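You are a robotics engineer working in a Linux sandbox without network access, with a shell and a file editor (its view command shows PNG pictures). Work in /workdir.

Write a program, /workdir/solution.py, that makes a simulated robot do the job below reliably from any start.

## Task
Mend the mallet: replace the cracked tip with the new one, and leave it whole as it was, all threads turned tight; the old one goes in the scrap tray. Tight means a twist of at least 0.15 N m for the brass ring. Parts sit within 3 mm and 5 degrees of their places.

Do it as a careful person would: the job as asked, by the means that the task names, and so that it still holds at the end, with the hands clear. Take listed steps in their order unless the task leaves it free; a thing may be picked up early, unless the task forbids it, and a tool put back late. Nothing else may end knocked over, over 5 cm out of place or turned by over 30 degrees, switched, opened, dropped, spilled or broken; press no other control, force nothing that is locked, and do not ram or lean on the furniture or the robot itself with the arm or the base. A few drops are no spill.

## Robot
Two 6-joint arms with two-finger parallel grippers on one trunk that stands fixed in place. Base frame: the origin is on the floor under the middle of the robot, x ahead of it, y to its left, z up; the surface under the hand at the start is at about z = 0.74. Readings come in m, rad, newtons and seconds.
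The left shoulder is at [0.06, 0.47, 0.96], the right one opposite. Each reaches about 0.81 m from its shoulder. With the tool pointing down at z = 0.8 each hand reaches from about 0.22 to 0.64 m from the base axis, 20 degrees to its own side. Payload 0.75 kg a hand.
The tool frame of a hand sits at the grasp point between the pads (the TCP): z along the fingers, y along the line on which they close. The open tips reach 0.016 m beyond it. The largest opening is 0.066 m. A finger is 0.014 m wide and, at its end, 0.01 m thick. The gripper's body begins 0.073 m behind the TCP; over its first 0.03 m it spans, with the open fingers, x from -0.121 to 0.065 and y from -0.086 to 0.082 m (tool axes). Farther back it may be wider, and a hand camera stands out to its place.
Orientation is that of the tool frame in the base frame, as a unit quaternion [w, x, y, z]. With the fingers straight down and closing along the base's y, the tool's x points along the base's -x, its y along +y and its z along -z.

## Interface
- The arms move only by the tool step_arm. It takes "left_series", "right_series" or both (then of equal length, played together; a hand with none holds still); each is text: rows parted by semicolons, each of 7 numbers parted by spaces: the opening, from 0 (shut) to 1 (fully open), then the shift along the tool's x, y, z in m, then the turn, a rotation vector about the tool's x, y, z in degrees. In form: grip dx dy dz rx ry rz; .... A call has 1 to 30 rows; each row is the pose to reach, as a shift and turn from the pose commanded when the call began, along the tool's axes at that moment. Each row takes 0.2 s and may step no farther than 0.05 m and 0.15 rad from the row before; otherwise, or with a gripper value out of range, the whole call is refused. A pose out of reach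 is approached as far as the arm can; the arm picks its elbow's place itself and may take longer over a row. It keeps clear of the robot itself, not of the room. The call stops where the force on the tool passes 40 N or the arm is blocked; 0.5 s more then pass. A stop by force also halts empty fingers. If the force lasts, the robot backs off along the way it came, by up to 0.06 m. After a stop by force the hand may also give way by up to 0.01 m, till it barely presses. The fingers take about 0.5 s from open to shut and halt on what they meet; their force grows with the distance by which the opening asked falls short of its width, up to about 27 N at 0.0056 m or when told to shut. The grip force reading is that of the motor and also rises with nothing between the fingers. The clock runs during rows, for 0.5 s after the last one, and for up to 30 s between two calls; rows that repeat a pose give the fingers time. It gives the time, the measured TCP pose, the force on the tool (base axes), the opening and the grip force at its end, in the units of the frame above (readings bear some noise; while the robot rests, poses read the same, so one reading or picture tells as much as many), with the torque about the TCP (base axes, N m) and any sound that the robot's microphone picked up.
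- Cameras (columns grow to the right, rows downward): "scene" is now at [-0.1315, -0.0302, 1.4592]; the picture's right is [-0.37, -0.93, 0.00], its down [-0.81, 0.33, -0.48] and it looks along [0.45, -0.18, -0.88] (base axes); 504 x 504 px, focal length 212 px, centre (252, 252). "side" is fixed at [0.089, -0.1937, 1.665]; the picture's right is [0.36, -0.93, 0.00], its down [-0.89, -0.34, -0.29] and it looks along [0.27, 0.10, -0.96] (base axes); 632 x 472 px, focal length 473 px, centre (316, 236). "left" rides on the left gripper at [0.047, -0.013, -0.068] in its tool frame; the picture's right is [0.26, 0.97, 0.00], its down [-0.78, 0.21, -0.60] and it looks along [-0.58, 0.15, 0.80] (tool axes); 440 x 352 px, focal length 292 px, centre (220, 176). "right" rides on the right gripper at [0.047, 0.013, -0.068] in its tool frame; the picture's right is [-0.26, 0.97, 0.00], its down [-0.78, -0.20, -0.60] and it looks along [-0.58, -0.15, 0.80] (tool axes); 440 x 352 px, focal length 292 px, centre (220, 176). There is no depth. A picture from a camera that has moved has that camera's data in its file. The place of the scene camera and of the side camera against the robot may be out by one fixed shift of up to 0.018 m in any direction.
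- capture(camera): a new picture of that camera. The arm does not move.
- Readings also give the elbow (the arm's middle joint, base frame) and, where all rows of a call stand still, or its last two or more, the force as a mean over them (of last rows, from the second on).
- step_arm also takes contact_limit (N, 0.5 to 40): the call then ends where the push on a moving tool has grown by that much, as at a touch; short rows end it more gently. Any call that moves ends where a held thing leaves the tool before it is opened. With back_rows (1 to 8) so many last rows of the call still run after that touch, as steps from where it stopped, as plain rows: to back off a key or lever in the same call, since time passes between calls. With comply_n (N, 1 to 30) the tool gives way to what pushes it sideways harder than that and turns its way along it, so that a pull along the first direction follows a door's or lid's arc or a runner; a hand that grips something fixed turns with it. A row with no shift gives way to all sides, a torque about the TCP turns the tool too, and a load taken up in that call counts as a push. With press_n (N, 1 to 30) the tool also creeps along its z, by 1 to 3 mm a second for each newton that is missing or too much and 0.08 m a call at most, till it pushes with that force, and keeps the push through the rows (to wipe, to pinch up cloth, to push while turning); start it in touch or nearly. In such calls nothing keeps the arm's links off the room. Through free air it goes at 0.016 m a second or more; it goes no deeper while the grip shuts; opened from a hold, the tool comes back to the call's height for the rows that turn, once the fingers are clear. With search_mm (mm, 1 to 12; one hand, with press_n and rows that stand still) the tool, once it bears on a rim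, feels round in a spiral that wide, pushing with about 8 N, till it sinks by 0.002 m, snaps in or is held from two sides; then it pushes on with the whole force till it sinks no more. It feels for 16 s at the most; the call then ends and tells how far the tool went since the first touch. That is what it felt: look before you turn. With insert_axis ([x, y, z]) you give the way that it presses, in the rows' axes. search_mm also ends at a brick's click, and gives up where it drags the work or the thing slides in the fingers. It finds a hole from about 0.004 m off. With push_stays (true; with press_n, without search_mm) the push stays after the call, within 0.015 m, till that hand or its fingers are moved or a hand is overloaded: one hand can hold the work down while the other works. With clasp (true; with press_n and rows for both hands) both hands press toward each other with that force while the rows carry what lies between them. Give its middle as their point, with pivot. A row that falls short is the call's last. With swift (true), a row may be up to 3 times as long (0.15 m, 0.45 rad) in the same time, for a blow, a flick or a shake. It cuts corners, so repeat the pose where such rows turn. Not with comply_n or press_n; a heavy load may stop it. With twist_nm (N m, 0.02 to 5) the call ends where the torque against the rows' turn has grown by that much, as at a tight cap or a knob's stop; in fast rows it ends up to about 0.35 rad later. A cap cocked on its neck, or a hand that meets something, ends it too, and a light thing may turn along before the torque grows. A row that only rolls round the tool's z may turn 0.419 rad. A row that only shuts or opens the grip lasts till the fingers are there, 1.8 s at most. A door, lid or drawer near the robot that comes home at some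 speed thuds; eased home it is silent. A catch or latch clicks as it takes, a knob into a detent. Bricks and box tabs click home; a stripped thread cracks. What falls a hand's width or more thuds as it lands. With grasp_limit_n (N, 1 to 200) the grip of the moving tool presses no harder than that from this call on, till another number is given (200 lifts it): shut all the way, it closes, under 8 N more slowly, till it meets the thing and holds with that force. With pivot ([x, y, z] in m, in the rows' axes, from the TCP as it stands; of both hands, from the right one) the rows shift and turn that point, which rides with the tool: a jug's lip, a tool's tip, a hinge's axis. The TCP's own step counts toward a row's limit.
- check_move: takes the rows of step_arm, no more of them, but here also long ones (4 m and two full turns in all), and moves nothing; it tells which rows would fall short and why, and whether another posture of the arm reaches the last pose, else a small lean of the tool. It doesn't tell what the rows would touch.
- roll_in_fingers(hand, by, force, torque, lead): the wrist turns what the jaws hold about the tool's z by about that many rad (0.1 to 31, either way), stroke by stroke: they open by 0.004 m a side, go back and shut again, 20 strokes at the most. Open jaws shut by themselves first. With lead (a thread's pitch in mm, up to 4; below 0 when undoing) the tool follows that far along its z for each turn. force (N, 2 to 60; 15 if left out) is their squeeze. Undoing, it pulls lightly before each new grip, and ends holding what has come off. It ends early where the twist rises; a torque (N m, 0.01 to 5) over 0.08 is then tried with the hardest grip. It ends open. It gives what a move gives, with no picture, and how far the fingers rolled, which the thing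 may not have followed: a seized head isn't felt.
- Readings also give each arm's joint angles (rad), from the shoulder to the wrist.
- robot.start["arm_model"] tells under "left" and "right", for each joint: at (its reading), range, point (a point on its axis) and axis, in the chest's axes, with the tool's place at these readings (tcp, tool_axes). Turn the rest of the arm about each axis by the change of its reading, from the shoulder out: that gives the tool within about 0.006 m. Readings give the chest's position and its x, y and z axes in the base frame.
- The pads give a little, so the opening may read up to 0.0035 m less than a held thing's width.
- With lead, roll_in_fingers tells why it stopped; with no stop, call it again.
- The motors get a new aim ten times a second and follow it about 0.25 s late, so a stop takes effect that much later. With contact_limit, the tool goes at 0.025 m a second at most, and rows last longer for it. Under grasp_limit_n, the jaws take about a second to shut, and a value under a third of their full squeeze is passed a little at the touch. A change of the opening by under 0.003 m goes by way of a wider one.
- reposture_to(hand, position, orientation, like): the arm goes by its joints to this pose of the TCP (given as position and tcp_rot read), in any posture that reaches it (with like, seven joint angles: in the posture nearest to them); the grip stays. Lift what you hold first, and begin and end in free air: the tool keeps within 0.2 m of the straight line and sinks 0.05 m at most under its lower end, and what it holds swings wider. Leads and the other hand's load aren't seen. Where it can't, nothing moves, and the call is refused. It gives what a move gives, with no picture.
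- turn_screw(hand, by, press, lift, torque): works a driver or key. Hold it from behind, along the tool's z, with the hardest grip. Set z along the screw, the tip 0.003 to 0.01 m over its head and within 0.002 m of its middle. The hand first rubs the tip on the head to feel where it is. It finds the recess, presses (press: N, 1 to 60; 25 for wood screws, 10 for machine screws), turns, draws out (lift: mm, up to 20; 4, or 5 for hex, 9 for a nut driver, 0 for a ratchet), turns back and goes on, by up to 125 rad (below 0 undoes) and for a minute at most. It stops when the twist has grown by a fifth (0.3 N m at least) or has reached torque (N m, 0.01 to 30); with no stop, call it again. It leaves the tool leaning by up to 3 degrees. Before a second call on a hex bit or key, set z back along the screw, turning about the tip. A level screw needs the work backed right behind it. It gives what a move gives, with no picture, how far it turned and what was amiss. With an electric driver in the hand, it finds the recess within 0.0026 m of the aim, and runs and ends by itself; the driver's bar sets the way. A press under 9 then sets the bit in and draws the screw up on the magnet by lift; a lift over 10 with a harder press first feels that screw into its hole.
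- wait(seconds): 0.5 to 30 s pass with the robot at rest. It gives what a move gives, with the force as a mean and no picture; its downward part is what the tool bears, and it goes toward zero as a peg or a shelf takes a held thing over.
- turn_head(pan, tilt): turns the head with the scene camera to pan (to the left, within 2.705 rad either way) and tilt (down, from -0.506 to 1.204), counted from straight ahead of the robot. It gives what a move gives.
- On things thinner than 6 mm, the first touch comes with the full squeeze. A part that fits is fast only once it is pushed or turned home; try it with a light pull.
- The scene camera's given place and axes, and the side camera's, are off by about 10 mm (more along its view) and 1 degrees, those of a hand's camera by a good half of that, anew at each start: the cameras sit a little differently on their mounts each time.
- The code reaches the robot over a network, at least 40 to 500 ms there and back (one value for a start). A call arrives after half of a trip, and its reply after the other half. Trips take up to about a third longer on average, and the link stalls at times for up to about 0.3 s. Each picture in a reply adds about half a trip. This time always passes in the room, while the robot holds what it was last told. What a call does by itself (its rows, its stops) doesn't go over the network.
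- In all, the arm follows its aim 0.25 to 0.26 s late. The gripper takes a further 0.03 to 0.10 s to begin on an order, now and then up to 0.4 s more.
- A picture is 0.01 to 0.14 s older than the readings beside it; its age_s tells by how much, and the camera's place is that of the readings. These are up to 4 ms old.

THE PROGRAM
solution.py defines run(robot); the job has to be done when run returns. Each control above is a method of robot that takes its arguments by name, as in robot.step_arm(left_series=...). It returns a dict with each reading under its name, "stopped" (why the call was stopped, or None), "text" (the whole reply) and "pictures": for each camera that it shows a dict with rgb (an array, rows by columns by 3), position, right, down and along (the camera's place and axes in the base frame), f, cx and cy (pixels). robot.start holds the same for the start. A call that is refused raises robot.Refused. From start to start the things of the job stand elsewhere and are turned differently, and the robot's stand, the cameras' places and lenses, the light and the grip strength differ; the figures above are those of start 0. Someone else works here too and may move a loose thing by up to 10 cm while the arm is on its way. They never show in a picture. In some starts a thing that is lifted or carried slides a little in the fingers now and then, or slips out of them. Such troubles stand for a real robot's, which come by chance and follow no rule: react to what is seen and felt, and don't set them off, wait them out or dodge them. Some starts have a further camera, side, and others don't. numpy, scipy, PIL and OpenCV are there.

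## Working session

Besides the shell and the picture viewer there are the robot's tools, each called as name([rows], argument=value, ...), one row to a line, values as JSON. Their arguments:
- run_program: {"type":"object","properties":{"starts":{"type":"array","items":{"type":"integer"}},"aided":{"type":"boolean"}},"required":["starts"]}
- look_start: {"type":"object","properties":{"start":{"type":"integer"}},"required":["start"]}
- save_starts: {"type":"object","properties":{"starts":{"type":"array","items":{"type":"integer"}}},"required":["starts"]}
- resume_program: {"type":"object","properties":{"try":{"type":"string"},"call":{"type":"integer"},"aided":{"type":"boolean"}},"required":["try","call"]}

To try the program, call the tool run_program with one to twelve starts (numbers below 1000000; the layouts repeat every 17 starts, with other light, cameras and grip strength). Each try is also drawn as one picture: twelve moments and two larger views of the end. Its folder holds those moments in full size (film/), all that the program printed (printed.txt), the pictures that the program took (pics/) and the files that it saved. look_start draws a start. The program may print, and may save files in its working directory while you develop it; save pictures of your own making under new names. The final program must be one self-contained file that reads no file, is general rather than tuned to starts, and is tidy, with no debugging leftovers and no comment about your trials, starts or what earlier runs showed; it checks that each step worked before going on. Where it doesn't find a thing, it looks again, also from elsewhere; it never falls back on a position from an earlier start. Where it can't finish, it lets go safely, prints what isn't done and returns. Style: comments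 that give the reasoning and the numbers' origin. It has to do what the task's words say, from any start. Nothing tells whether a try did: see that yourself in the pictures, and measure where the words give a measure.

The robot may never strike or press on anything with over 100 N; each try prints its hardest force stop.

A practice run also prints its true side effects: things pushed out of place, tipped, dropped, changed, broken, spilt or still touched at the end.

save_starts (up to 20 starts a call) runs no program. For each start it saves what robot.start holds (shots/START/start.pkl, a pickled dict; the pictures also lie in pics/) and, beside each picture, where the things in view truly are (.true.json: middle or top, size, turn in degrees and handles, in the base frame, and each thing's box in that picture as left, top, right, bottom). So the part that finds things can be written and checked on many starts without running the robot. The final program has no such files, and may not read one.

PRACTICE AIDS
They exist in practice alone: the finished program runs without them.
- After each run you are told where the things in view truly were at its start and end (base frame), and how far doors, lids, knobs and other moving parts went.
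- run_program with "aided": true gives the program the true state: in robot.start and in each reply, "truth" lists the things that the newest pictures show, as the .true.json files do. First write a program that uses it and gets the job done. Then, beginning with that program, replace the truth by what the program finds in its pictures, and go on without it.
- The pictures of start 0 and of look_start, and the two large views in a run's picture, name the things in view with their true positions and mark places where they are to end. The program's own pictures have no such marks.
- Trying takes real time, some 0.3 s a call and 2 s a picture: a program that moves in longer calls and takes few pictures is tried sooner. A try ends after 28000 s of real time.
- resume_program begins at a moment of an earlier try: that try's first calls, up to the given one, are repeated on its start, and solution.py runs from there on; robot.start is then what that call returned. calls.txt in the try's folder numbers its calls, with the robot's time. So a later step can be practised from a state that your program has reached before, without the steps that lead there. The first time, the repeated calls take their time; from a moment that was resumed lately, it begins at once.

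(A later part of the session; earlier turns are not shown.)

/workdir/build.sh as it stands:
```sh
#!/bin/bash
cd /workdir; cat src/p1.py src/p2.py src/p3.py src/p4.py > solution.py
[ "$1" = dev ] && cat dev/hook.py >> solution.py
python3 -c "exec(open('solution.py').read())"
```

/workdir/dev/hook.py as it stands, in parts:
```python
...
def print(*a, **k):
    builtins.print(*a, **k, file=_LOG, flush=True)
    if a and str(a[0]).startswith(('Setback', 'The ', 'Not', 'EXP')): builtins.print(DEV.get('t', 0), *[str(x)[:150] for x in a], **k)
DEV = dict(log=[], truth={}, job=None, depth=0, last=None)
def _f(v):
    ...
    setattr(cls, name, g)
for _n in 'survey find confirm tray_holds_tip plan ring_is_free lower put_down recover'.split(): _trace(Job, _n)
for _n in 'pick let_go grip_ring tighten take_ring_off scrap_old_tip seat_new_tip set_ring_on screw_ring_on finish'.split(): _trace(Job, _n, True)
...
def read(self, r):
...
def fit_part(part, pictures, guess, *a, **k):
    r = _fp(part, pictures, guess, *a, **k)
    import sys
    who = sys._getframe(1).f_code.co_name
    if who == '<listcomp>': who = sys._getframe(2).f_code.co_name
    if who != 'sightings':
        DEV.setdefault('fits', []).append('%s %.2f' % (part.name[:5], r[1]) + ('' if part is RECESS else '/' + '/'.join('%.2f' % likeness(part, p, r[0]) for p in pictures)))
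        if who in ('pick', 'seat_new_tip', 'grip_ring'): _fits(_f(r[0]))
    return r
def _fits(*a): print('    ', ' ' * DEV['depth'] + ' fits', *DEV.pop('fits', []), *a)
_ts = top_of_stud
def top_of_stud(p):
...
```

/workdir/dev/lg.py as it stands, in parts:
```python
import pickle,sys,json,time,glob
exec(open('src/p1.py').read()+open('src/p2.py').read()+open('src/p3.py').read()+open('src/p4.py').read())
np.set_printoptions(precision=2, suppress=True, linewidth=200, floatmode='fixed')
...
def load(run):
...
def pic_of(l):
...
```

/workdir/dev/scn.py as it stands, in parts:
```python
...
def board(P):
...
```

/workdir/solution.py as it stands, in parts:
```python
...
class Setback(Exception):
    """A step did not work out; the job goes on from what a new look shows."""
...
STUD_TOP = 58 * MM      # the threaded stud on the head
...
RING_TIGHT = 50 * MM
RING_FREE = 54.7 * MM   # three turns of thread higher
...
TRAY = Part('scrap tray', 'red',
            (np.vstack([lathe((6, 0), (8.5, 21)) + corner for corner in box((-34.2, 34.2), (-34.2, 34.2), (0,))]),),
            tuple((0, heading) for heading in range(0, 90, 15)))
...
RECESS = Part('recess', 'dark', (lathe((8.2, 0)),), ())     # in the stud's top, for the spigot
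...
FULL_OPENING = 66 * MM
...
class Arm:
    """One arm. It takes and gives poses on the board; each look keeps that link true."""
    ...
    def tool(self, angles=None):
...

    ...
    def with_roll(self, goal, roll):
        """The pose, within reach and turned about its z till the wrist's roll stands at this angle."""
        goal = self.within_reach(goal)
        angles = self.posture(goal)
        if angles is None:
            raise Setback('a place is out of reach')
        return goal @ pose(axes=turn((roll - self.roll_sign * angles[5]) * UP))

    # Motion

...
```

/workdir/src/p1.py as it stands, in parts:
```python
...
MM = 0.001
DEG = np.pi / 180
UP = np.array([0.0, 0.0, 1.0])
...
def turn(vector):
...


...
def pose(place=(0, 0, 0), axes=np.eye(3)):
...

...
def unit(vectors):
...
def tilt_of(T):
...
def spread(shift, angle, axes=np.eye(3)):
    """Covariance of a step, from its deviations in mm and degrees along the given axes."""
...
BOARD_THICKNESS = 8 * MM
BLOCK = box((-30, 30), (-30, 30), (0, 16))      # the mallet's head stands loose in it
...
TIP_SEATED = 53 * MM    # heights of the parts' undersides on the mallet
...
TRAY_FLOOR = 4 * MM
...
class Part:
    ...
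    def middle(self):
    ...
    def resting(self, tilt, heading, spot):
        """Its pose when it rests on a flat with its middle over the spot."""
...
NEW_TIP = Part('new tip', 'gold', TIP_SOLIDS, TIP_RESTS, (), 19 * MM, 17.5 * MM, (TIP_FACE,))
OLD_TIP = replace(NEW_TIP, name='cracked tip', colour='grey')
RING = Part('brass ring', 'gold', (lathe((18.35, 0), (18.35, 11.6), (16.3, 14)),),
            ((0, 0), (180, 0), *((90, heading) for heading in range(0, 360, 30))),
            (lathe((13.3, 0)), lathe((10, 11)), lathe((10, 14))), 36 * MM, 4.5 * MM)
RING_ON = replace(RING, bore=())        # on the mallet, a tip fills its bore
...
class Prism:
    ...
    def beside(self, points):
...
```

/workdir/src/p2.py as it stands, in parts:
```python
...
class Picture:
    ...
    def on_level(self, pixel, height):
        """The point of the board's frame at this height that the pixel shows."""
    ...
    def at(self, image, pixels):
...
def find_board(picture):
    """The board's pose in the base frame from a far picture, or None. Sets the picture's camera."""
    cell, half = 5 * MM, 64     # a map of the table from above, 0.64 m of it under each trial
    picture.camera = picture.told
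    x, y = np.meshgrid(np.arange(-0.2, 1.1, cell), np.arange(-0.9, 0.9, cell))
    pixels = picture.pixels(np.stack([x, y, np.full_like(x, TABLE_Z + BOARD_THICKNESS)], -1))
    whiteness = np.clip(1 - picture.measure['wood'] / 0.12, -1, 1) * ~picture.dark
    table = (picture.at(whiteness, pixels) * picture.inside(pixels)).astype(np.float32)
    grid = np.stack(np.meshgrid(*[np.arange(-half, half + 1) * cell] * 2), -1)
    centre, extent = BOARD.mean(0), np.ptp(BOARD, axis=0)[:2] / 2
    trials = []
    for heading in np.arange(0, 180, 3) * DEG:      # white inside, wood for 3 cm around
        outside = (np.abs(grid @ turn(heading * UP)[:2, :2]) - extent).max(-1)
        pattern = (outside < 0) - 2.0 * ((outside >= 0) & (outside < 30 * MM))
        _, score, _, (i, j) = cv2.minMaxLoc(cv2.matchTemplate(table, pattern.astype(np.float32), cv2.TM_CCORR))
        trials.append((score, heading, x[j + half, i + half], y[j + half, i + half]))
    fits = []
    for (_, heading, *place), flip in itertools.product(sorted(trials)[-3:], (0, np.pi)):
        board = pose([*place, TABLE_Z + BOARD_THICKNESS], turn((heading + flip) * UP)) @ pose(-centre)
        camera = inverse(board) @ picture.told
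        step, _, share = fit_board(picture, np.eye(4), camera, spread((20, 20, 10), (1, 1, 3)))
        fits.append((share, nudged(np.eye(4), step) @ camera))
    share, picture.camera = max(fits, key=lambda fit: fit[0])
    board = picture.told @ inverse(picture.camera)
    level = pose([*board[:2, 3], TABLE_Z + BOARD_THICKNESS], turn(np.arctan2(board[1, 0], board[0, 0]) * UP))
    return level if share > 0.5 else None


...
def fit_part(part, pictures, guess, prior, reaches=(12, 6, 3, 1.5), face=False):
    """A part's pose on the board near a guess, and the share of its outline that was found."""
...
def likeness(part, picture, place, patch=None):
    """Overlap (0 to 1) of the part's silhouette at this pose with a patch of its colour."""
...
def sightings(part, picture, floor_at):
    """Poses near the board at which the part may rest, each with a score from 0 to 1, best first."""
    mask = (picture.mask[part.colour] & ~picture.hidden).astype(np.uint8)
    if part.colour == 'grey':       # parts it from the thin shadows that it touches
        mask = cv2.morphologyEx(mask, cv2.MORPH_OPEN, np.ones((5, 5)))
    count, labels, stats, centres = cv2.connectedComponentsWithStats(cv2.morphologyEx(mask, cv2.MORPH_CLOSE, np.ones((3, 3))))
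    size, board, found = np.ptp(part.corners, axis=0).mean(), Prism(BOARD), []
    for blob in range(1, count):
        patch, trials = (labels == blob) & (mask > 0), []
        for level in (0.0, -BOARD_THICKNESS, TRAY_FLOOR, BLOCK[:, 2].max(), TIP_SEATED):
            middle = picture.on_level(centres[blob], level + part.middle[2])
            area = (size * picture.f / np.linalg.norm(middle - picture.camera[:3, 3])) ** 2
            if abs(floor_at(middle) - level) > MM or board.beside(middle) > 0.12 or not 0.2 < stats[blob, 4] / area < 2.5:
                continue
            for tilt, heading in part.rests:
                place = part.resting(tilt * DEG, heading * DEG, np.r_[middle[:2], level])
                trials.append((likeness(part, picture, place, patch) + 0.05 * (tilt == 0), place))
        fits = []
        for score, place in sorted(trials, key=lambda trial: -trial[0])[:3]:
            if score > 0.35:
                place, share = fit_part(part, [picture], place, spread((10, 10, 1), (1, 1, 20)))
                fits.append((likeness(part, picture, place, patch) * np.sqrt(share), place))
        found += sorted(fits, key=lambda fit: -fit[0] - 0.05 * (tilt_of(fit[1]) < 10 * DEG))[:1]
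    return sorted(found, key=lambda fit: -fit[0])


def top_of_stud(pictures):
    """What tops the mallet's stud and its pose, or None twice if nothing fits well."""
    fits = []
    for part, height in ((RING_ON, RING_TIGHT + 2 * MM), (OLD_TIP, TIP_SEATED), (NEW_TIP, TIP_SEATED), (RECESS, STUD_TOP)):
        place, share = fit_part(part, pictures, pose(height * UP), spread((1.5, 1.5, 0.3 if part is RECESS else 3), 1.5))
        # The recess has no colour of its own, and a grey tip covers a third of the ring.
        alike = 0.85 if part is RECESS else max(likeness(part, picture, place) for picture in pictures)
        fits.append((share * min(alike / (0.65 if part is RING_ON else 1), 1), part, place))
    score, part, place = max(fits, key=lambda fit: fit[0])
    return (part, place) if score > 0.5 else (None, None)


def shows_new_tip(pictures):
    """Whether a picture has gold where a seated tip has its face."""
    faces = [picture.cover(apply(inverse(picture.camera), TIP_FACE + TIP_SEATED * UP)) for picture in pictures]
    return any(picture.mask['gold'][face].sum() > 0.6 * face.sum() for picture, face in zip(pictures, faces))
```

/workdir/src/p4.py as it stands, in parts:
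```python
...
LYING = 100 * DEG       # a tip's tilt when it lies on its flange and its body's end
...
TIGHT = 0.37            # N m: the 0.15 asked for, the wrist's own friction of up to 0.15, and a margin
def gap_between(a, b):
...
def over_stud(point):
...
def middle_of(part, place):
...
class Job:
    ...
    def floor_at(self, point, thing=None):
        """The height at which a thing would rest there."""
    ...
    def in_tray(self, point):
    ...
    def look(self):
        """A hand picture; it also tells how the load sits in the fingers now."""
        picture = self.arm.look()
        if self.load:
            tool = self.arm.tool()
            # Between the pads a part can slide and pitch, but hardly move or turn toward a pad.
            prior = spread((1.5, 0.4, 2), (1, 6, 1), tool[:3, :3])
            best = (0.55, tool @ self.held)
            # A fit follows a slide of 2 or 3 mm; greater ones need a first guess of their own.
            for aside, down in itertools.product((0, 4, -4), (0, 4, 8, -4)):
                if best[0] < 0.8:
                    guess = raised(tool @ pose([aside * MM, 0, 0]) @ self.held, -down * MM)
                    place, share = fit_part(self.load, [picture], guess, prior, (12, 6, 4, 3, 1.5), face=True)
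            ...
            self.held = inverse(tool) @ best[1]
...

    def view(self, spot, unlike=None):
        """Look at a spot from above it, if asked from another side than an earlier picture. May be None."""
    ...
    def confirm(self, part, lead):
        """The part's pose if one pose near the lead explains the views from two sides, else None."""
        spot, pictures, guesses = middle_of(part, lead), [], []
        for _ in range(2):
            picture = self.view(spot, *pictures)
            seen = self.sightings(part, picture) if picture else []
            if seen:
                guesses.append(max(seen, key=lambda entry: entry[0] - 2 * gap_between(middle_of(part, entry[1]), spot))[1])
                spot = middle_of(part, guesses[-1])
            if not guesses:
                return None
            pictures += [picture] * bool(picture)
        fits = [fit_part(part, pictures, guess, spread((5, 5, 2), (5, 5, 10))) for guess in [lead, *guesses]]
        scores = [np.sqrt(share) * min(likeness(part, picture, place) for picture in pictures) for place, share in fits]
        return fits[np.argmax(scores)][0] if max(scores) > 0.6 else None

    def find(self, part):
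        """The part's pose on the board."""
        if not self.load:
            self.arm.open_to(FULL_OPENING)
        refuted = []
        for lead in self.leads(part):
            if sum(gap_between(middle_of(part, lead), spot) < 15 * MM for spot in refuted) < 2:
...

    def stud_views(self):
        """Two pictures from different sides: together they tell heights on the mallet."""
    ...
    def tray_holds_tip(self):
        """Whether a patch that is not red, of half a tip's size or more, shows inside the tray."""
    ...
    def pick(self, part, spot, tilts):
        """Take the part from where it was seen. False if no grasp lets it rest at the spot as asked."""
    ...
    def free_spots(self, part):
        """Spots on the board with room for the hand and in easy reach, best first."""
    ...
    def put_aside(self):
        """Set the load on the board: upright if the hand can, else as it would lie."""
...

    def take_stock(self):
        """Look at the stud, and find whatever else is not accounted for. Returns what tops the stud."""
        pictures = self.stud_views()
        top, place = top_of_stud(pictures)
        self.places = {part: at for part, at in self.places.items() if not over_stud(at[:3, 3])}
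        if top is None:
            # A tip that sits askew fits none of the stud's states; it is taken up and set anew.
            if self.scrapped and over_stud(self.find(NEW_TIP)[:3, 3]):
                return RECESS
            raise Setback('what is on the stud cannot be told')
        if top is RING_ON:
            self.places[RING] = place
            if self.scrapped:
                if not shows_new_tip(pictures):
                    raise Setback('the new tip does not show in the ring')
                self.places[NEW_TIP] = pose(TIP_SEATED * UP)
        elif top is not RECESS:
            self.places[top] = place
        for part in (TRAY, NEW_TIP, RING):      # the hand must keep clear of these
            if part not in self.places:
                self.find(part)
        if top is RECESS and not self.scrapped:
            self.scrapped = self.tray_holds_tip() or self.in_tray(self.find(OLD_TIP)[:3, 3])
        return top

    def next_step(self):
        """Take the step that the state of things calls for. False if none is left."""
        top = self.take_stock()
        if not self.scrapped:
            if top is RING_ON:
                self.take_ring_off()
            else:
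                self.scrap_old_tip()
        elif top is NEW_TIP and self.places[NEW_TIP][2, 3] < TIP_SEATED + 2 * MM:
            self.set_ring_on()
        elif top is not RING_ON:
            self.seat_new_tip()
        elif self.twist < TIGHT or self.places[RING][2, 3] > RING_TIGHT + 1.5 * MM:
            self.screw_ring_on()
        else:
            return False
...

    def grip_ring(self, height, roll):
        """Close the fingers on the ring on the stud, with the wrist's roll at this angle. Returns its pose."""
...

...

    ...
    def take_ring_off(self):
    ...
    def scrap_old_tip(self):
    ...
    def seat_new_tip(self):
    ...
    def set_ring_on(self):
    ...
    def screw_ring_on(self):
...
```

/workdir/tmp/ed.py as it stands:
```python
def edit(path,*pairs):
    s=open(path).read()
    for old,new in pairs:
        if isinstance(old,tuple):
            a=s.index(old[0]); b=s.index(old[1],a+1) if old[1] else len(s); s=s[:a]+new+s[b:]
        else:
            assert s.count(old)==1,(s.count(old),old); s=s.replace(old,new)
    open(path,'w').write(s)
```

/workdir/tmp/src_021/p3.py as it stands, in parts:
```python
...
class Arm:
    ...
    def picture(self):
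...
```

View /workdir/tmp/m.png

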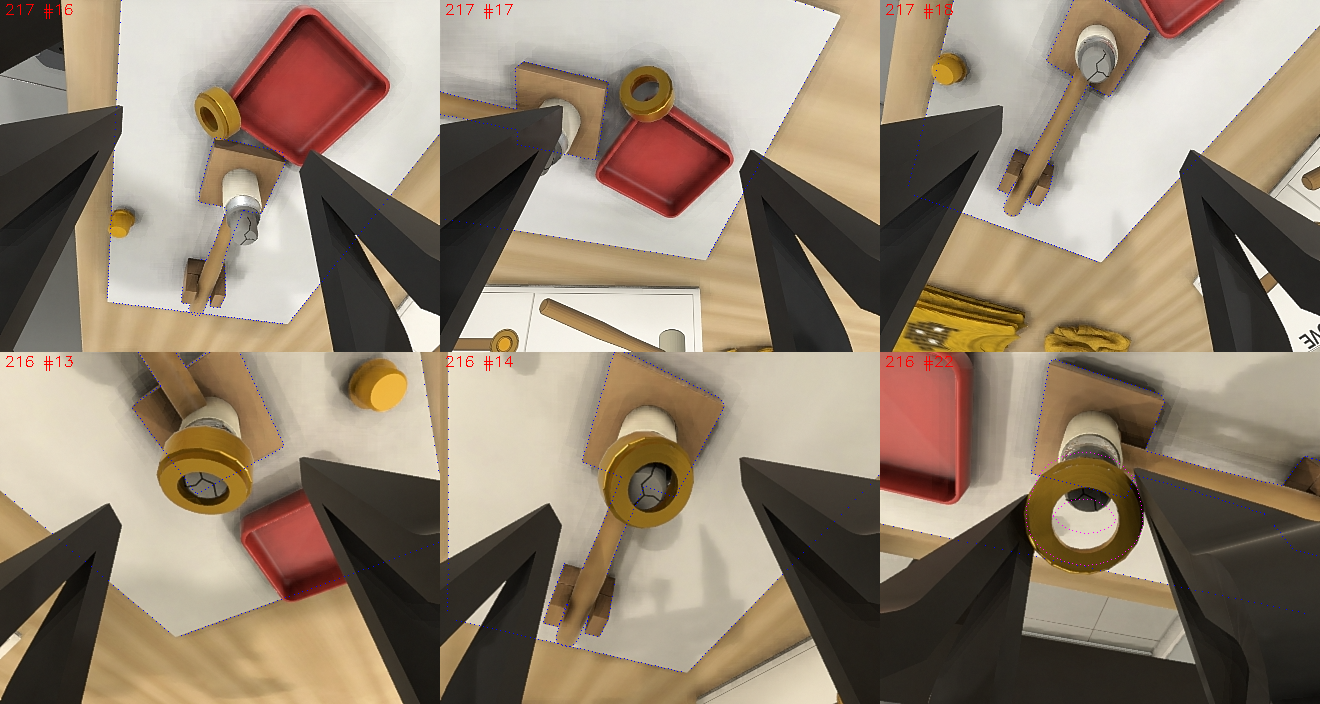

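```bash
cd /workdir; cat > tmp/e.py <<'E'
exec(open('tmp/ed.py').read())
edit('src/p2.py',
(("    for blob in range(1, count):","        fits = []\n        for score, place in sorted(trials"),'''    for blob in range(1, count):
        patch, trials = (labels == blob) & (mask > 0), []
        # The patch's distance follows from the floor that it rests on.
        spots = [np.r_[picture.on_level(centres[blob], level + part.middle[2])[:2], level]
                 for level in (0.0, -BOARD_THICKNESS, TRAY_FLOOR, BLOCK[:, 2].max(), TIP_SEATED)]
        for spot in [spot for spot in spots if abs(floor_at(spot) - spot[2]) < MM] or spots[:1]:
            area = (size * picture.f / np.linalg.norm(spot + part.middle - picture.camera[:3, 3])) ** 2
            if board.beside(spot) < 0.12 and 0.2 < stats[blob, cv2.CC_STAT_AREA] / area < 2.5:
                for tilt, heading in part.rests:
                    place = part.resting(tilt * DEG, heading * DEG, spot)
                    trials.append((likeness(part, picture, place, patch) + 0.05 * (tilt == 0), place))
'''),
("def top_of_stud(",'''def best_fit(part, pictures, guesses, prior):
    """The score (0 to 1) and pose of the fit that explains all the pictures best."""
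    fits = [fit_part(part, pictures, guess, prior) for guess in guesses]
    scores = [np.sqrt(share) * min(likeness(part, picture, place) for picture in pictures) for place, share in fits]
    return max(scores), fits[np.argmax(scores)][0]


def crossing(pictures, points):
    """The point nearest to the lines from each camera through its point."""
    origins = np.array([picture.camera[:3, 3] for picture in pictures])
    across = np.array([np.eye(3) - np.outer(ray, ray) for ray in unit(points - origins)])
    return np.linalg.lstsq(np.vstack(across), np.concatenate([A @ origin for A, origin in zip(across, origins)]), rcond=None)[0]


def fit_tumbled(part, pictures, middle, most_tilt=np.pi):
    """best_fit for a part that has fallen and may lean on something at any angle."""
    tilts = np.arange(10 * DEG, most_tilt, 20 * DEG)
    places = [pose(middle, turn(heading * UP) @ turn([0, tilt, 0])) @ pose(-part.middle)
              for tilt in tilts for heading in np.arange(12) * 30 * DEG]
    places.sort(key=lambda place: -sum(likeness(part, picture, place) for picture in pictures))
    # Only the fit tells a part's top from its bottom, so each guess is also tried end over end.
    flips = [place @ pose(2 * part.middle, np.diag([1.0, -1, -1])) for place in places[:5]]
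    return best_fit(part, pictures, places[:5] + [flip for flip in flips if tilt_of(flip) < most_tilt], spread(4, 15))


def top_of_stud('''))
E
python3 tmp/e.py; cat > tmp/h7.py <<'E'
exec(open('dev/lg.py').read().split("if __name__")[0])
def bf(t,n):
    b=t['mallet work board']; R=turn(b['yaw']*DEG*UP); o=np.r_[b['centre'][:2],.748]-R@[.04,.02,0]
    return ((np.array(t[n]['centre'])-o)@R*1e3).round(),t[n]['tilt']
L=load('022_start217')
for a,b in ((16,17),(20,21),(24,25)):
    pics=[pic_of(L[a]),pic_of(L[b])]; t=time.time()
    g=[min(sightings(RING,p,lambda x:0.),key=lambda e:gap_between(middle_of(RING,e[1]),np.array([-.058,-.035])))[1] for p in pics]
    m=crossing(pics,np.array([middle_of(RING,x) for x in g])); s,p=fit_tumbled(RING,pics,m)
    print(m*1e3,s,middle_of(RING,p)*1e3,tilt_of(p)/DEG,p[:3,2],bf(L[b]['truth'],'brass ring'),time.time()-t)
L=load('022_start216')
for a,b in ((13,14),(16,17),(19,20),(24,25),(2,3)):
    pics=[pic_of(L[a]),pic_of(L[b])]
    for part,mt in ((RING,50*DEG),(RING_ON,50*DEG),(NEW_TIP,np.pi),(OLD_TIP,np.pi)):
        s,p=fit_tumbled(part,pics,68*MM*UP,mt)
        print(a,part.name,len(part.bore),'%.2f'%s,middle_of(part,p)*1e3,'%.0f'%(tilt_of(p)/DEG),p[:3,2])
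    print(bf(L[b]['truth'],'brass ring'))
E
python3 tmp/h7.py; grep -H "moved \[-4.9\|moved \[-2.7  1.8\|moved \[ 0.5 -4.8" runs/022_*/log.txt | cut -c1-200
```

```text
[-58.85 -35.21  18.95] 0.8962439230217997 [-57.89 -35.36  18.51] 51.99081575733928 [ 0.38 -0.69  0.62] (array([-58.00, -35.00,  18.00]), 52) 1.430093765258789
[-58.77 -35.11  18.79] 0.8838078897007616 [-57.95 -35.39  18.37] 51.78006443862824 [ 0.37 -0.69  0.62] (array([-58.00, -35.00,  18.00]), 52) 1.3121752738952637
[-58.25 -35.63  19.17] 0.8911867540852362 [-57.97 -35.31  18.13] 51.546678892078106 [ 0.37 -0.69  0.62] (array([-58.00, -35.00,  18.00]), 52) 1.2912673950195312
13 brass ring 3 0.82 [-0.60  1.17 71.04] 22 [-0.25  0.29  0.92]
13 brass ring 0 0.64 [ 0.43  0.52 69.38] 8 [-0.14  0.05  0.99]
13 new tip 0 0.30 [-0.46  0.57 68.23] 72 [-0.51 -0.81  0.30]
13 cracked tip 0 0.22 [ 0.49  0.90 67.36] 16 [-0.18  0.22  0.96]
(array([-1.00,  1.00, 71.00]), 23)
16 brass ring 3 0.83 [-0.87  1.36 71.44] 23 [-0.25  0.29  0.92]
16 brass ring 0 0.69 [ 0.13  0.89 69.77] 27 [0.45 0.06 0.89]
16 new tip 0 0.39 [ 4.46  1.28 68.51] 118 [-0.88  0.11 -0.47]
16 cracked tip 0 0.25 [-1.00  0.08 67.42] 17 [-0.16  0.24  0.96]
(array([-1.00,  1.00, 71.00]), 23)
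19 brass ring 3 0.73 [-1.81  0.98 70.61] 24 [-0.34  0.21  0.92]
19 brass ring 0 0.59 [-0.60  0.55 69.68] 9 [-0.14  0.06  0.99]
19 new tip 0 0.27 [ 3.37 -3.73 69.90] 151 [-0.44 -0.20 -0.88]
19 cracked tip 0 0.24 [ 0.80  0.98 68.11] 24 [-0.38  0.13  0.91]
(array([-1.00,  1.00, 71.00]), 23)
24 brass ring 3 0.09 [-0.01 -0.36 65.73] 34 [-0.41  0.38  0.83]
24 brass ring 0 0.09 [ 0.56  0.48 65.27] 32 [-0.39  0.36  0.85]
24 new tip 0 0.07 [-2.27 -0.72 67.32] 65 [-0.44 -0.79  0.43]
24 cracked tip 0 0.87 [-0.41  0.61 65.22] 1 [-0.02  0.02  1.00]
(array([-5.00, 93.00,  7.00]), 0)
2 brass ring 3 0.39 [ 0.80 -0.11 66.65] 12 [0.22 0.00 0.98]
2 brass ring 0 0.41 [-0.03  0.49 61.29] 22 [-0.14  0.35  0.92]
2 new tip 0 0.18 [ 0.45 -0.25 68.94] 44 [ 0.34 -0.61  0.72]
2 cracked tip 0 0.51 [-2.07 -0.26 67.69] 179 [-0.00  0.02 -1.00]
(array([ 0.00,  0.00, 57.00]), 0)
runs/022_start206/log.txt:         fits crack 0.22/0.76 crack 0.22/0.73 crack 0.25/0.63 crack 0.68/0.91 crack 0.10/0.62 crack 0.22/0.57 crack 0.26/0.45 crack 0.21/0.71 crack 0.94/0.99 held <-5.9 -0.2 
runs/022_start207/log.txt:         fits crack 0.78/0.95 crack 0.91/0.97 held <-4.7 0.3 28.6 t178> moved [-2.7  1.8] 
runs/022_start212/log.txt:       fits brass 0.79/0.98 brass 0.37/0.73 brass 0.44/0.57 brass 0.80/0.98 brass 0.41/0.61 brass 0.35/0.56 brass 0.31/0.47 brass 0.89/0.97 held <0.3 -0.2 14.0 t180> moved [ 
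```

```bash
cd /workdir; cat > tmp/e.py <<'E'
exec(open('tmp/ed.py').read())
edit('src/p2.py',
(("def top_of_stud(","def shows_new_tip("),'''def top_of_stud(pictures):
    """What sits squarely on top of the mallet's stud and its pose, or None twice."""
    fits = [(0.5, None, None)]
    for part, height, highest in ((RING_ON, RING_TIGHT + 2 * MM, RING_FREE + 4 * MM), (RECESS, STUD_TOP, STUD_TOP + MM),
                                  (OLD_TIP, TIP_SEATED, TIP_SEATED + 2 * MM), (NEW_TIP, TIP_SEATED, TIP_SEATED + 2 * MM)):
        place, share = fit_part(part, pictures, pose(height * UP), spread((1.5, 1.5, 0.3 if part is RECESS else 3), 1.5))
        # The recess has no colour of its own, and a grey tip covers a third of the ring.
        alike = 0.8 if part is RECESS else max(likeness(part, picture, place) for picture in pictures)
        fits.append((share * min(alike / (0.65 if part is RING_ON else 1), 1), *((part, place) if place[2, 3] < highest else (None, None))))
    return max(fits, key=lambda fit: fit[0])[1:]


'''))
edit('src/p4.py',
("itertools.product((0, 4, -4), (0, 4, 8, -4))","itertools.product((0, 4, -4, 8, -8), (0, 4, 8, -4))"),
(("        spot, pictures, guesses = middle_of(part, lead), [], []","    def find("),'''        spot, pictures, guesses = middle_of(part, lead), [], []
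        for _ in range(2):
            picture = self.view(spot, *pictures)
            seen = self.sightings(part, picture) if picture else []
            if seen:
                guesses.append(max(seen, key=lambda entry: entry[0] - 2 * gap_between(middle_of(part, entry[1]), spot))[1])
                spot = middle_of(part, guesses[-1])
            if not guesses:
                return None
            pictures += [picture] * bool(picture)
        score, place = best_fit(part, pictures, [lead, *guesses], spread((5, 5, 2), (5, 5, 10)))
        if score < 0.8 and len(guesses) == 2 and part is not TRAY:
            middle = crossing(pictures, np.array([middle_of(part, guess) for guess in guesses]))
            if 0 < middle[2] - self.floor_at(middle) < 60 * MM:
                # A free pose can be made to fit more things, so it has to fit better.
                free_score, free_place = fit_tumbled(part, pictures, middle)
                score, place = max((score, place), (free_score - 0.07, free_place), key=lambda fit: fit[0])
        return place if score > 0.6 else None

'''),
(("    def take_stock(","    def grip_ring("),'''    def take_stock(self):
        """Look at the stud, and find all that lies about. Returns the part on top of the stud."""
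        pictures = self.stud_views()
        top, place = top_of_stud(pictures)
        self.places = {part: at for part, at in self.places.items() if not over_stud(at[:3, 3])}
        if top is None:
            self.clear_stud(pictures)
            return self.take_stock()
        if top is RING_ON:
            self.places[RING] = place
            if self.scrapped:
                if not shows_new_tip(pictures):
                    raise Setback('the new tip does not show in the ring')
                self.places[NEW_TIP] = pose(TIP_SEATED * UP)
        elif top is not RECESS:
            self.places[top] = place
        for part in (TRAY, NEW_TIP, RING):      # the hand must keep clear of these
            if part not in self.places:
                self.find(part)
        if top is RECESS and not self.scrapped:
            self.scrapped = self.tray_holds_tip() or self.in_tray(self.find(OLD_TIP)[:3, 3])
        return top

    def clear_stud(self, pictures):
        """Lift off a part that sits askew on the stud, and put it aside."""
        # A tip may be pulled only once the ring is known to be off it.
        part = RING if RING not in self.places else NEW_TIP if self.scrapped else OLD_TIP
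        score, place = fit_tumbled(part, pictures, 68 * MM * UP, 50 * DEG if part is RING else np.pi)
        if score < 0.6 or part is RING and middle_of(RING, place)[2] < RING_FREE + RING.middle[2] + 4 * MM:
            raise Setback('what is on the stud cannot be told')
        self.places[part] = place
        if not self.pick(part, self.free_spots(part)[0], [0.0, LYING, -LYING, np.pi]):
            raise Setback(f'the {part.name} sits askew on the stud, out of reach')
        self.put_aside()

    def next_step(self):
        """Take the step that the state of things calls for. False if none is left."""
        top = self.take_stock()
        if not self.scrapped:
            if top is RING_ON:
                self.take_ring_off()
            else:
                self.scrap_old_tip()
        elif top is NEW_TIP:
            self.set_ring_on()
        elif top is not RING_ON:
            self.seat_new_tip()
        elif self.twist < TIGHT or self.places[RING][2, 3] > RING_TIGHT + 1.5 * MM:
            self.screw_ring_on()
        else:
            return False
        return True

'''),
("""            self.clear_stud(pictures)
            return self.take_stock()
""","""            raise Setback(f'the {self.clear_stud(pictures).name} sat askew on the stud')
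"""),
("""and put it aside.\"\"\"""","""and put it aside. Returns the part.\"\"\""""),
("""out of reach')
        self.put_aside()
""","""out of reach')
        self.put_aside()
        return part
"""),
("        part = RING if RING not in self.places else NEW_TIP if self.scrapped else OLD_TIP\n","        part = RING if RING not in self.places else NEW_TIP if self.scrapped else OLD_TIP\n"),
)
edit('dev/hook.py',
("'survey find confirm tray_holds_tip plan","'survey find confirm clear_stud tray_holds_tip plan"),
("""    if who != 'sightings':""","""    if who == 'best_fit':
        w = sys._getframe(2)
        while w.f_code.co_name in ('<listcomp>', 'best_fit'): w = w.f_back
        if w.f_code.co_name == 'fit_tumbled': return r
    if who != 'sightings':"""),
("_ts = top_of_stud","""_ft = fit_tumbled
def fit_tumbled(part, *a):
    r = _ft(part, *a); _fits('tumbled', part.name, _f(a[1]), _f(r)); return r
_ts = top_of_stud"""),
("str(x)[:150]","str(x).replace('; the commanded pose is now the measured one', '').replace('arm was stopped: stopped ', '')[:100]"),
)
open('dev/drop.py','w').write('''
# ==== dev: deliberate drops
_play = Arm.play
def play(self, aims, **o):
    j = DEV['job']
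    if 'rng' not in DEV: DEV['rng'] = np.random.default_rng(int(abs(sum(self.robot.start['left_position']) * 1e4)) + SEED); DEV['drops'] = {}; DEV['was'] = None
    rng = DEV['rng']
    if j.load is not DEV['was']:
        DEV['was'] = j.load; DEV['left'] = None
        key = (j.load, j.to_do)
        if j.load and DEV['drops'].get(key, 0) < 1 and rng.random() < 0.85: DEV['left'] = int(rng.integers(4, 32))
    if j.load and self is j.arm and DEV['left'] is not None and self.grip == 0:
        if DEV['left'] < len(aims):
            k = DEV['left']; DEV['left'] = None; key = (j.load, j.to_do); DEV['drops'][key] = DEV['drops'].get(key, 0) + 1
            if k: _play(self, aims[:k], **o)
            print('DROP', j.load.name, _f(self.tool() @ j.held))
            self.grip = (j.load.width + 5 * MM) / FULL_OPENING; _play(self, (aims[k:] + aims[-1:] * 3)[:3])
            self.grip = 0.0; _play(self, [self.commanded] * 2)
            self.commanded, self.bias = self.commanded, self.bias
            return 'dropped ' + j.load.name
        DEV['left'] -= len(aims)
    return _play(self, aims, **o)
Arm.play = play
SEED = 0
''')
s=open('build.sh').read().replace('[ "$1" = dev ] && cat dev/hook.py >> solution.py','[ -n "$1" ] && cat dev/hook.py >> solution.py\n[ "$1" = drop ] && cat dev/drop.py >> solution.py'); open('build.sh','w').write(s)
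E
python3 tmp/e.py && ./build.sh drop
```

```text
(no output)
```

run_program(starts=[217,216,300,301,302,303,304,305], aided=true)

```text
start 217: the program ran to its end; ended at 677 s after 325 calls; force stops 0; side effects: none; picture: runs/023_start217/film.png
truly, at the start (base frame, m): tip middle [0.313, -0.058, 0.76], turned -85.0 degrees; brass ring middle [0.41, 0.02, 0.805], turned -90.0 degrees; cracked tip middle [0.41, 0.02, 0.813], turned -90.0 degrees; scrap tray top [0.431, 0.104, 0.752], turned -22.0 degrees; mallet middle [0.41, -0.067, 0.777], turned -90.0 degrees; mallet work board middle [0.43, -0.02, 0.765], turned -90.0 degrees; scrap tray middle [0.431, 0.104, 0.759], turned -22.0 degrees
truly, at the end (base frame, m): tip middle [0.411, 0.019, 0.813], turned -130.0 degrees; brass ring middle [0.411, 0.019, 0.805], turned 84.0 degrees; cracked tip middle [0.423, 0.113, 0.764], turned -72.0 degrees; scrap tray top [0.433, 0.103, 0.752], turned -21.0 degrees; folded yellow t-shirt middle [0.42, -0.505, 0.771], turned -89.0 degrees; folded yellow t-shirt middle [0.43, -0.501, 0.75], turned -91.0 degrees; black two-by-four brick middle [0.42, 0.579, 0.746], turned -88.0 degrees; black two-by-four brick middle [0.324, 0.612, 0.746], turned -90.0 degrees; black two-by-four brick middle [0.374, 0.614, 0.746], turned 88.0 degrees; black two-by-four brick middle [0.426, 0.645, 0.746], turned 86.0 degrees; black two-by-six brick middle [0.324, 0.688, 0.746], turned 92.0 degrees; black two-by-six brick middle [0.374, 0.691, 0.746], turned -91.0 degrees; scrap tray middle [0.433, 0.103, 0.759], turned -21.0 degrees
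234.0 Setback: the left arm was stopped: dropped cracked tip.
300.7 Setback: the left arm was stopped: dropped new tip.
414.8 Setback: the left arm was stopped: dropped brass ring.
676.8 The mallet is mended; the ring bore a twist of 0.47 N m by the reading.

start 216: the program ran to its end; ended at 1532 s after 679 calls; force stops 0; side effects: mallet tip is still touched; picture: runs/023_start216/film.png
truly, at the start (base frame, m): tip middle [0.277, -0.103, 0.76], turned 81.0 degrees; brass ring middle [0.36, -0.13, 0.805], turned -90.0 degrees; cracked tip middle [0.36, -0.13, 0.813], turned -90.0 degrees; scrap tray top [0.34, -0.02, 0.752], turned -90.0 degrees; scrap tray middle [0.34, -0.02, 0.759], turned -90.0 degrees; mallet middle [0.36, -0.217, 0.777], turned -90.0 degrees; mallet work board middle [0.38, -0.17, 0.765], turned -90.0 degrees; folded yellow t-shirt middle [0.37, -0.655, 0.771], turned -89.0 degrees; mallet leaflet middle [0.699, -0.266, 0.873], turned -103.0 degrees; folded yellow t-shirt middle [0.38, -0.651, 0.75], turned -91.0 degrees
truly, at the end (base frame, m): tip middle [0.128, -0.052, 0.151], turned -164.0 degrees; brass ring middle [0.429, -0.128, 0.755], turned 85.0 degrees; cracked tip middle [0.35, -0.016, 0.764], turned -155.0 degrees; scrap tray top [0.34, -0.02, 0.752], turned -90.0 degrees; black two-by-four brick middle [0.37, 0.429, 0.746], turned -88.0 degrees; black two-by-four brick middle [0.324, 0.464, 0.746], turned 88.0 degrees; black two-by-four brick middle [0.274, 0.462, 0.746], turned -90.0 degrees; black two-by-four brick middle [0.376, 0.495, 0.746], turned 86.0 degrees; black two-by-six brick middle [0.324, 0.541, 0.746], turned -91.0 degrees; black two-by-six brick middle [0.274,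 0.538, 0.746], turned 92.0 degrees; yellow two-by-two brick middle [0.373, 0.553, 0.746], turned 95.0 degrees; mallet middle [0.36, -0.217, 0.777], turned -90.0 degrees; folded yellow t-shirt middle [0.37, -0.655, 0.771], turned -89.0 degrees; mallet work board middle [0.38, -0.17, 0.765], turned -90.0 degrees; folded yellow t-shirt middle [0.38, -0.651, 0.75], turned -91.0 degrees
185.3 Setback: the right arm was stopped: dropped brass ring.
329.7 Setback: the right arm was stopped: dropped new tip.
430.3 Setback: the new tip is not to be found.
550.6 Setback: the new tip is not to be found.
661.2 Setback: the new tip is not to be found.
759.9 Setback: the new tip is not to be found.
861.4 Setback: the new tip is not to be found.
981.9 Setback: the new tip is not to be found.
1088.6 Setback: the new tip is not to be found.
1191.7 Setback: the new tip is not to be found.
1292.7 Setback: the new tip is not to be found.
1409.5 Setback: the new tip is not to be found.
1516.9 Setback: the new tip is not to be found.
1531.7 Not done: seating the new tip, and what comes after it.

start 300: the program ran to its end; ended at 3009 s after 1245 calls; force stops 0; side effects: mallet old tip on the floor; picture: runs/023_start300/film.png
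truly, at the start (base frame, m): tip middle [0.359, -0.108, 0.76], turned 99.0 degrees; brass ring middle [0.46, -0.03, 0.805], turned -90.0 degrees; cracked tip middle [0.46, -0.03, 0.813], turned -90.0 degrees; scrap tray top [0.487, 0.065, 0.752], turned 135.0 degrees; scrap tray middle [0.487, 0.065, 0.759], turned 135.0 degrees; mallet middle [0.46, -0.117, 0.777], turned -90.0 degrees; mallet work board middle [0.48, -0.07, 0.765], turned -90.0 degrees
truly, at the end (base frame, m): tip middle [0.358, -0.109, 0.76], turned 100.0 degrees; brass ring middle [0.533, -0.133, 0.755], turned 92.0 degrees; cracked tip middle [-0.513, 0.772, 0.011], turned -149.0 degrees; scrap tray top [0.486, 0.064, 0.752], turned 135.0 degrees; black two-by-four brick middle [0.374, 0.562, 0.746], turned -90.0 degrees; folded yellow t-shirt middle [0.47, -0.555, 0.771], turned -89.0 degrees; black two-by-four brick middle [0.424, 0.564, 0.746], turned 88.0 degrees; black two-by-four brick middle [0.47, 0.529, 0.746], turned -88.0 degrees; folded yellow t-shirt middle [0.48, -0.551, 0.75], turned -91.0 degrees; black two-by-six brick middle [0.374, 0.638, 0.746], turned 92.0 degrees; black two-by-four brick middle [0.476, 0.595, 0.746], turned 86.0 degrees; black two-by-six brick middle [0.424, 0.641, 0.746], turned -91.0 degrees; yellow two-by-two brick middle [0.473, 0.653, 0.746], turned 95.0 degrees; mallet middle [0.46, -0.118, 0.777], turned -90.0 degrees
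194.7 Setback: the right arm was stopped: dropped brass ring.
276.2 Setback: the left arm was stopped: dropped cracked tip.
549.5 Setback: the cracked tip is not to be found.
828.7 Setback: the cracked tip is not to be found.
1107.2 Setback: the cracked tip is not to be found.
1329.3 Setback: the cracked tip cannot be brought to the tray.
1596.7 Setback: the cracked tip is not to be found.
1878.7 Setback: the cracked tip is not to be found.
2130.2 Setback: the cracked tip is not to be found.
2373.4 Setback: the cracked tip is not to be found.
2519.3 Setback: the cracked tip cannot be brought to the tray.
2730.1 Setback: the cracked tip cannot be brought to the tray.
2999.5 Setback: the cracked tip is not to be found.
3008.7 Not done: putting the cracked tip in the tray, and what comes after it.

start 301: the program ran to its end; ended at 672 s after 330 calls; force stops 0; side effects: none; picture: runs/023_start301/film.png
truly, at the start (base frame, m): tip middle [0.277, -0.103, 0.76], turned 81.0 degrees; brass ring middle [0.36, -0.13, 0.805], turned -90.0 degrees; cracked tip middle [0.36, -0.13, 0.813], turned -90.0 degrees; scrap tray top [0.34, -0.02, 0.752], turned -90.0 degrees; scrap tray middle [0.34, -0.02, 0.759], turned -90.0 degrees; mallet middle [0.36, -0.217, 0.777], turned -90.0 degrees; mallet work board middle [0.38, -0.17, 0.765], turned -90.0 degrees; mallet leaflet middle [0.699, -0.266, 0.873], turned -103.0 degrees
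truly, at the end (base frame, m): tip middle [0.361, -0.129, 0.813], turned 51.0 degrees; brass ring middle [0.36, -0.129, 0.805], turned -115.0 degrees; cracked tip middle [0.327, -0.013, 0.764], turned 170.0 degrees; scrap tray top [0.34, -0.019, 0.752], turned -90.0 degrees; black two-by-four brick middle [0.37, 0.429, 0.746], turned -88.0 degrees; black two-by-four brick middle [0.324, 0.464, 0.746], turned 88.0 degrees; black two-by-four brick middle [0.274, 0.462, 0.746], turned -90.0 degrees; black two-by-four brick middle [0.376, 0.495, 0.746], turned 86.0 degrees; black two-by-six brick middle [0.324, 0.541, 0.746], turned -91.0 degrees; black two-by-six brick middle [0.274, 0.538, 0.746], turned 92.0 degrees; yellow two-by-two brick middle [0.373, 0.553, 0.746], turned 95.0 degrees; mallet middle [0.36, -0.216, 0.777], turned -90.0 degrees; folded yellow t-shirt middle [0.37, -0.655, 0.771], turned -89.0 degrees; mallet work board middle [0.38, -0.169, 0.765], turned -90.0 degrees; folded yellow t-shirt middle [0.38, -0.651, 0.75], turned -91.0 degrees; white base plate middle [0.33, 0.679, 0.742], turned -88.0 degrees
200.8 Setback: the right arm was stopped: dropped brass ring.
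257.8 Setback: the right arm was stopped: dropped cracked tip.
324.3 Setback: the right arm was stopped: dropped new tip.
438.3 Setback: the right arm was stopped: dropped brass ring.
671.4 The mallet is mended; the ring bore a twist of 0.47 N m by the reading.

start 302: the program ran to its end; ended at 673 s after 360 calls; force stops 0; side effects: none; picture: runs/023_start302/film.png
truly, at the start (base frame, m): tip middle [0.313, -0.058, 0.76], turned -85.0 degrees; brass ring middle [0.41, 0.02, 0.805], turned -90.0 degrees; cracked tip middle [0.41, 0.02, 0.813], turned -90.0 degrees; scrap tray top [0.431, 0.104, 0.752], turned -22.0 degrees; scrap tray middle [0.431, 0.104, 0.759], turned -22.0 degrees; mallet middle [0.41, -0.067, 0.777], turned -90.0 degrees; mallet work board middle [0.43, -0.02, 0.765], turned -90.0 degrees
truly, at the end (base frame, m): tip middle [0.405, 0.0, 0.813], turned -72.0 degrees; brass ring middle [0.405, 0.001, 0.805], turned -120.0 degrees; cracked tip middle [0.436, 0.103, 0.764], turned 23.0 degrees; scrap tray top [0.426, 0.089, 0.752], turned -21.0 degrees; folded yellow t-shirt middle [0.42, -0.505, 0.771], turned -89.0 degrees; folded yellow t-shirt middle [0.43, -0.501, 0.75], turned -91.0 degrees; black two-by-four brick middle [0.42, 0.579, 0.746], turned -88.0 degrees; black two-by-four brick middle [0.324, 0.612, 0.746], turned -90.0 degrees; black two-by-four brick middle [0.374, 0.614, 0.746], turned 88.0 degrees; black two-by-four brick middle [0.426, 0.645, 0.746], turned 86.0 degrees; black two-by-six brick middle [0.324, 0.688, 0.746], turned 92.0 degrees; black two-by-six brick middle [0.374, 0.691, 0.746], turned -91.0 degrees; yellow two-by-two brick middle [0.423, 0.703, 0.746], turned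 95.0 degrees
164.8 Setback: the left arm was stopped: dropped brass ring.
199.5 Setback: the fingers closed to 0 mm, not on the brass ring.
235.3 Setback: the fingers closed to 0 mm, not on the brass ring.
335.6 Setback: the left arm was stopped: dropped cracked tip.
396.9 Setback: the left arm was stopped: dropped new tip.
501.0 Setback: the left arm was stopped: dropped brass ring.
672.7 The mallet is mended; the ring bore a twist of 0.47 N m by the reading.

start 303: the program ran to its end; ended at 637 s after 313 calls; force stops 0; side effects: none; picture: runs/023_start303/film.png
truly, at the start (base frame, m): tip middle [0.332, -0.045, 0.76], turned -112.0 degrees; brass ring middle [0.41, -0.03, 0.805], turned -90.0 degrees; cracked tip middle [0.41, -0.03, 0.813], turned -90.0 degrees; scrap tray top [0.416, 0.057, 0.752], turned 76.0 degrees; mallet middle [0.41, -0.117, 0.777], turned -90.0 degrees; mallet work board middle [0.43, -0.07, 0.765], turned -90.0 degrees; scrap tray middle [0.416, 0.057, 0.759], turned 76.0 degrees
truly, at the end (base frame, m): tip middle [0.411, -0.029, 0.813], turned -67.0 degrees; brass ring middle [0.411, -0.029, 0.805], turned 47.0 degrees; cracked tip middle [0.41, 0.04, 0.763], turned 58.0 degrees; scrap tray top [0.417, 0.058, 0.752], turned 77.0 degrees; folded yellow t-shirt middle [0.42, -0.555, 0.771], turned -89.0 degrees; black two-by-four brick middle [0.324, 0.562, 0.746], turned -90.0 degrees; black two-by-four brick middle [0.42, 0.529, 0.746], turned -88.0 degrees; folded yellow t-shirt middle [0.43, -0.551, 0.75], turned -91.0 degrees; black two-by-four brick middle [0.374, 0.564, 0.746], turned 88.0 degrees; black two-by-four brick middle [0.426, 0.595, 0.746], turned 86.0 degrees; black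 two-by-six brick middle [0.324, 0.638, 0.746], turned 92.0 degrees; black two-by-six brick middle [0.374, 0.641, 0.746], turned -91.0 degrees; yellow two-by-two brick middle [0.423, 0.653, 0.746], turned 95.0 degrees; mallet middle [0.411, -0.116, 0.777], turned -90.0 degrees
180.8 Setback: the right arm was stopped: dropped brass ring.
246.1 Setback: the right arm was stopped: dropped cracked tip.
307.5 Setback: the right arm was stopped: dropped new tip.
400.5 Setback: the brass ring is not where it was.
636.5 The mallet is mended; the ring bore a twist of 0.48 N m by the reading.

start 304: the program ran to its end; ended at 1844 s after 986 calls; force stops 0; side effects: none; picture: runs/023_start304/film.png
truly, at the start (base frame, m): tip middle [0.272, -0.032, 0.751], turned -97.0 degrees; brass ring middle [0.41, 0.02, 0.805], turned -90.0 degrees; cracked tip middle [0.41, 0.02, 0.813], turned -90.0 degrees; scrap tray top [0.453, 0.104, 0.752], turned -19.0 degrees; mallet middle [0.41, -0.067, 0.777], turned -90.0 degrees; mallet work board middle [0.43, -0.02, 0.765], turned -90.0 degrees; scrap tray middle [0.453, 0.104, 0.759], turned -19.0 degrees; mallet leaflet middle [0.735, -0.029, 0.873], turned -93.0 degrees
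truly, at the end (base frame, m): tip middle [0.358, 0.139, 0.759], turned -7.0 degrees; brass ring middle [0.364, 0.071, 0.755], turned 39.0 degrees; cracked tip middle [0.458, 0.102, 0.764], turned 3.0 degrees; scrap tray top [0.453, 0.103, 0.752], turned -19.0 degrees; folded yellow t-shirt middle [0.42, -0.505, 0.771], turned -89.0 degrees; folded yellow t-shirt middle [0.43, -0.501, 0.75], turned -91.0 degrees; black two-by-four brick middle [0.42, 0.579, 0.746], turned -88.0 degrees; black two-by-four brick middle [0.324, 0.612, 0.746], turned -90.0 degrees; black two-by-four brick middle [0.374, 0.614, 0.746], turned 88.0 degrees; black two-by-four brick middle [0.426, 0.645, 0.746], turned 86.0 degrees; black two-by-six brick middle [0.324, 0.688, 0.746], turned 92.0 degrees; black two-by-six brick middle [0.374, 0.691, 0.746], turned -91.0 degrees
181.0 Setback: the left arm was stopped: dropped brass ring.
232.7 Setback: the left arm was stopped: dropped cracked tip.
409.2 Setback: the left arm was stopped: dropped new tip.
570.3 Setback: the new tip cannot be stood up.
712.4 Setback: the new tip cannot be stood up.
847.2 Setback: the new tip cannot be stood up.
985.2 Setback: the new tip cannot be stood up.
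1125.0 Setback: the new tip cannot be stood up.
1266.6 Setback: the new tip cannot be stood up.
1411.4 Setback: the new tip cannot be stood up.
1550.8 Setback: the new tip cannot be stood up.
1696.2 Setback: the new tip cannot be stood up.
1836.0 Setback: the new tip cannot be stood up.
1844.0 Not done: seating the new tip, and what comes after it.

start 305: the program ran to its end; ended at 653 s after 350 calls; force stops 0; side effects: none; picture: runs/023_start305/film.png
truly, at the start (base frame, m): tip middle [0.47, -0.037, 0.76], turned 41.0 degrees; brass ring middle [0.41, 0.02, 0.805], turned -90.0 degrees; cracked tip middle [0.41, 0.02, 0.813], turned -90.0 degrees; scrap tray top [0.486, 0.075, 0.752], turned 92.0 degrees; mallet middle [0.41, -0.067, 0.777], turned -90.0 degrees; scrap tray middle [0.486, 0.075, 0.759], turned 92.0 degrees; mallet work board middle [0.43, -0.02, 0.765], turned -90.0 degrees; folded yellow t-shirt middle [0.42, -0.505, 0.771], turned -89.0 degrees; folded yellow t-shirt middle [0.43, -0.501, 0.75], turned -91.0 degrees; mallet leaflet middle [0.752, -0.059, 0.873], turned -93.0 degrees
truly, at the end (base frame, m): tip middle [0.411, 0.019, 0.813], turned 10.0 degrees; brass ring middle [0.411, 0.02, 0.805], turned 170.0 degrees; cracked tip middle [0.492, 0.073, 0.764], turned 135.0 degrees; scrap tray top [0.486, 0.075, 0.752], turned 92.0 degrees; folded yellow t-shirt middle [0.42, -0.505, 0.771], turned -89.0 degrees; folded yellow t-shirt middle [0.43, -0.501, 0.75], turned -91.0 degrees; black two-by-four brick middle [0.42, 0.579, 0.746], turned -88.0 degrees; black two-by-four brick middle [0.324, 0.612, 0.746], turned -90.0 degrees; black two-by-four brick middle [0.374, 0.614, 0.746], turned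 88.0 degrees; black two-by-four brick middle [0.426, 0.645, 0.746], turned 86.0 degrees; black two-by-six brick middle [0.324, 0.688, 0.746], turned 92.0 degrees; black two-by-six brick middle [0.374, 0.691, 0.746], turned -91.0 degrees
158.0 Setback: the left arm was stopped: dropped brass ring.
285.9 Setback: the right arm was stopped: dropped new tip.
431.4 Setback: the left arm was stopped: dropped brass ring.
653.0 The mallet is mended; the ring bore a twist of 0.48 N m by the reading.
```

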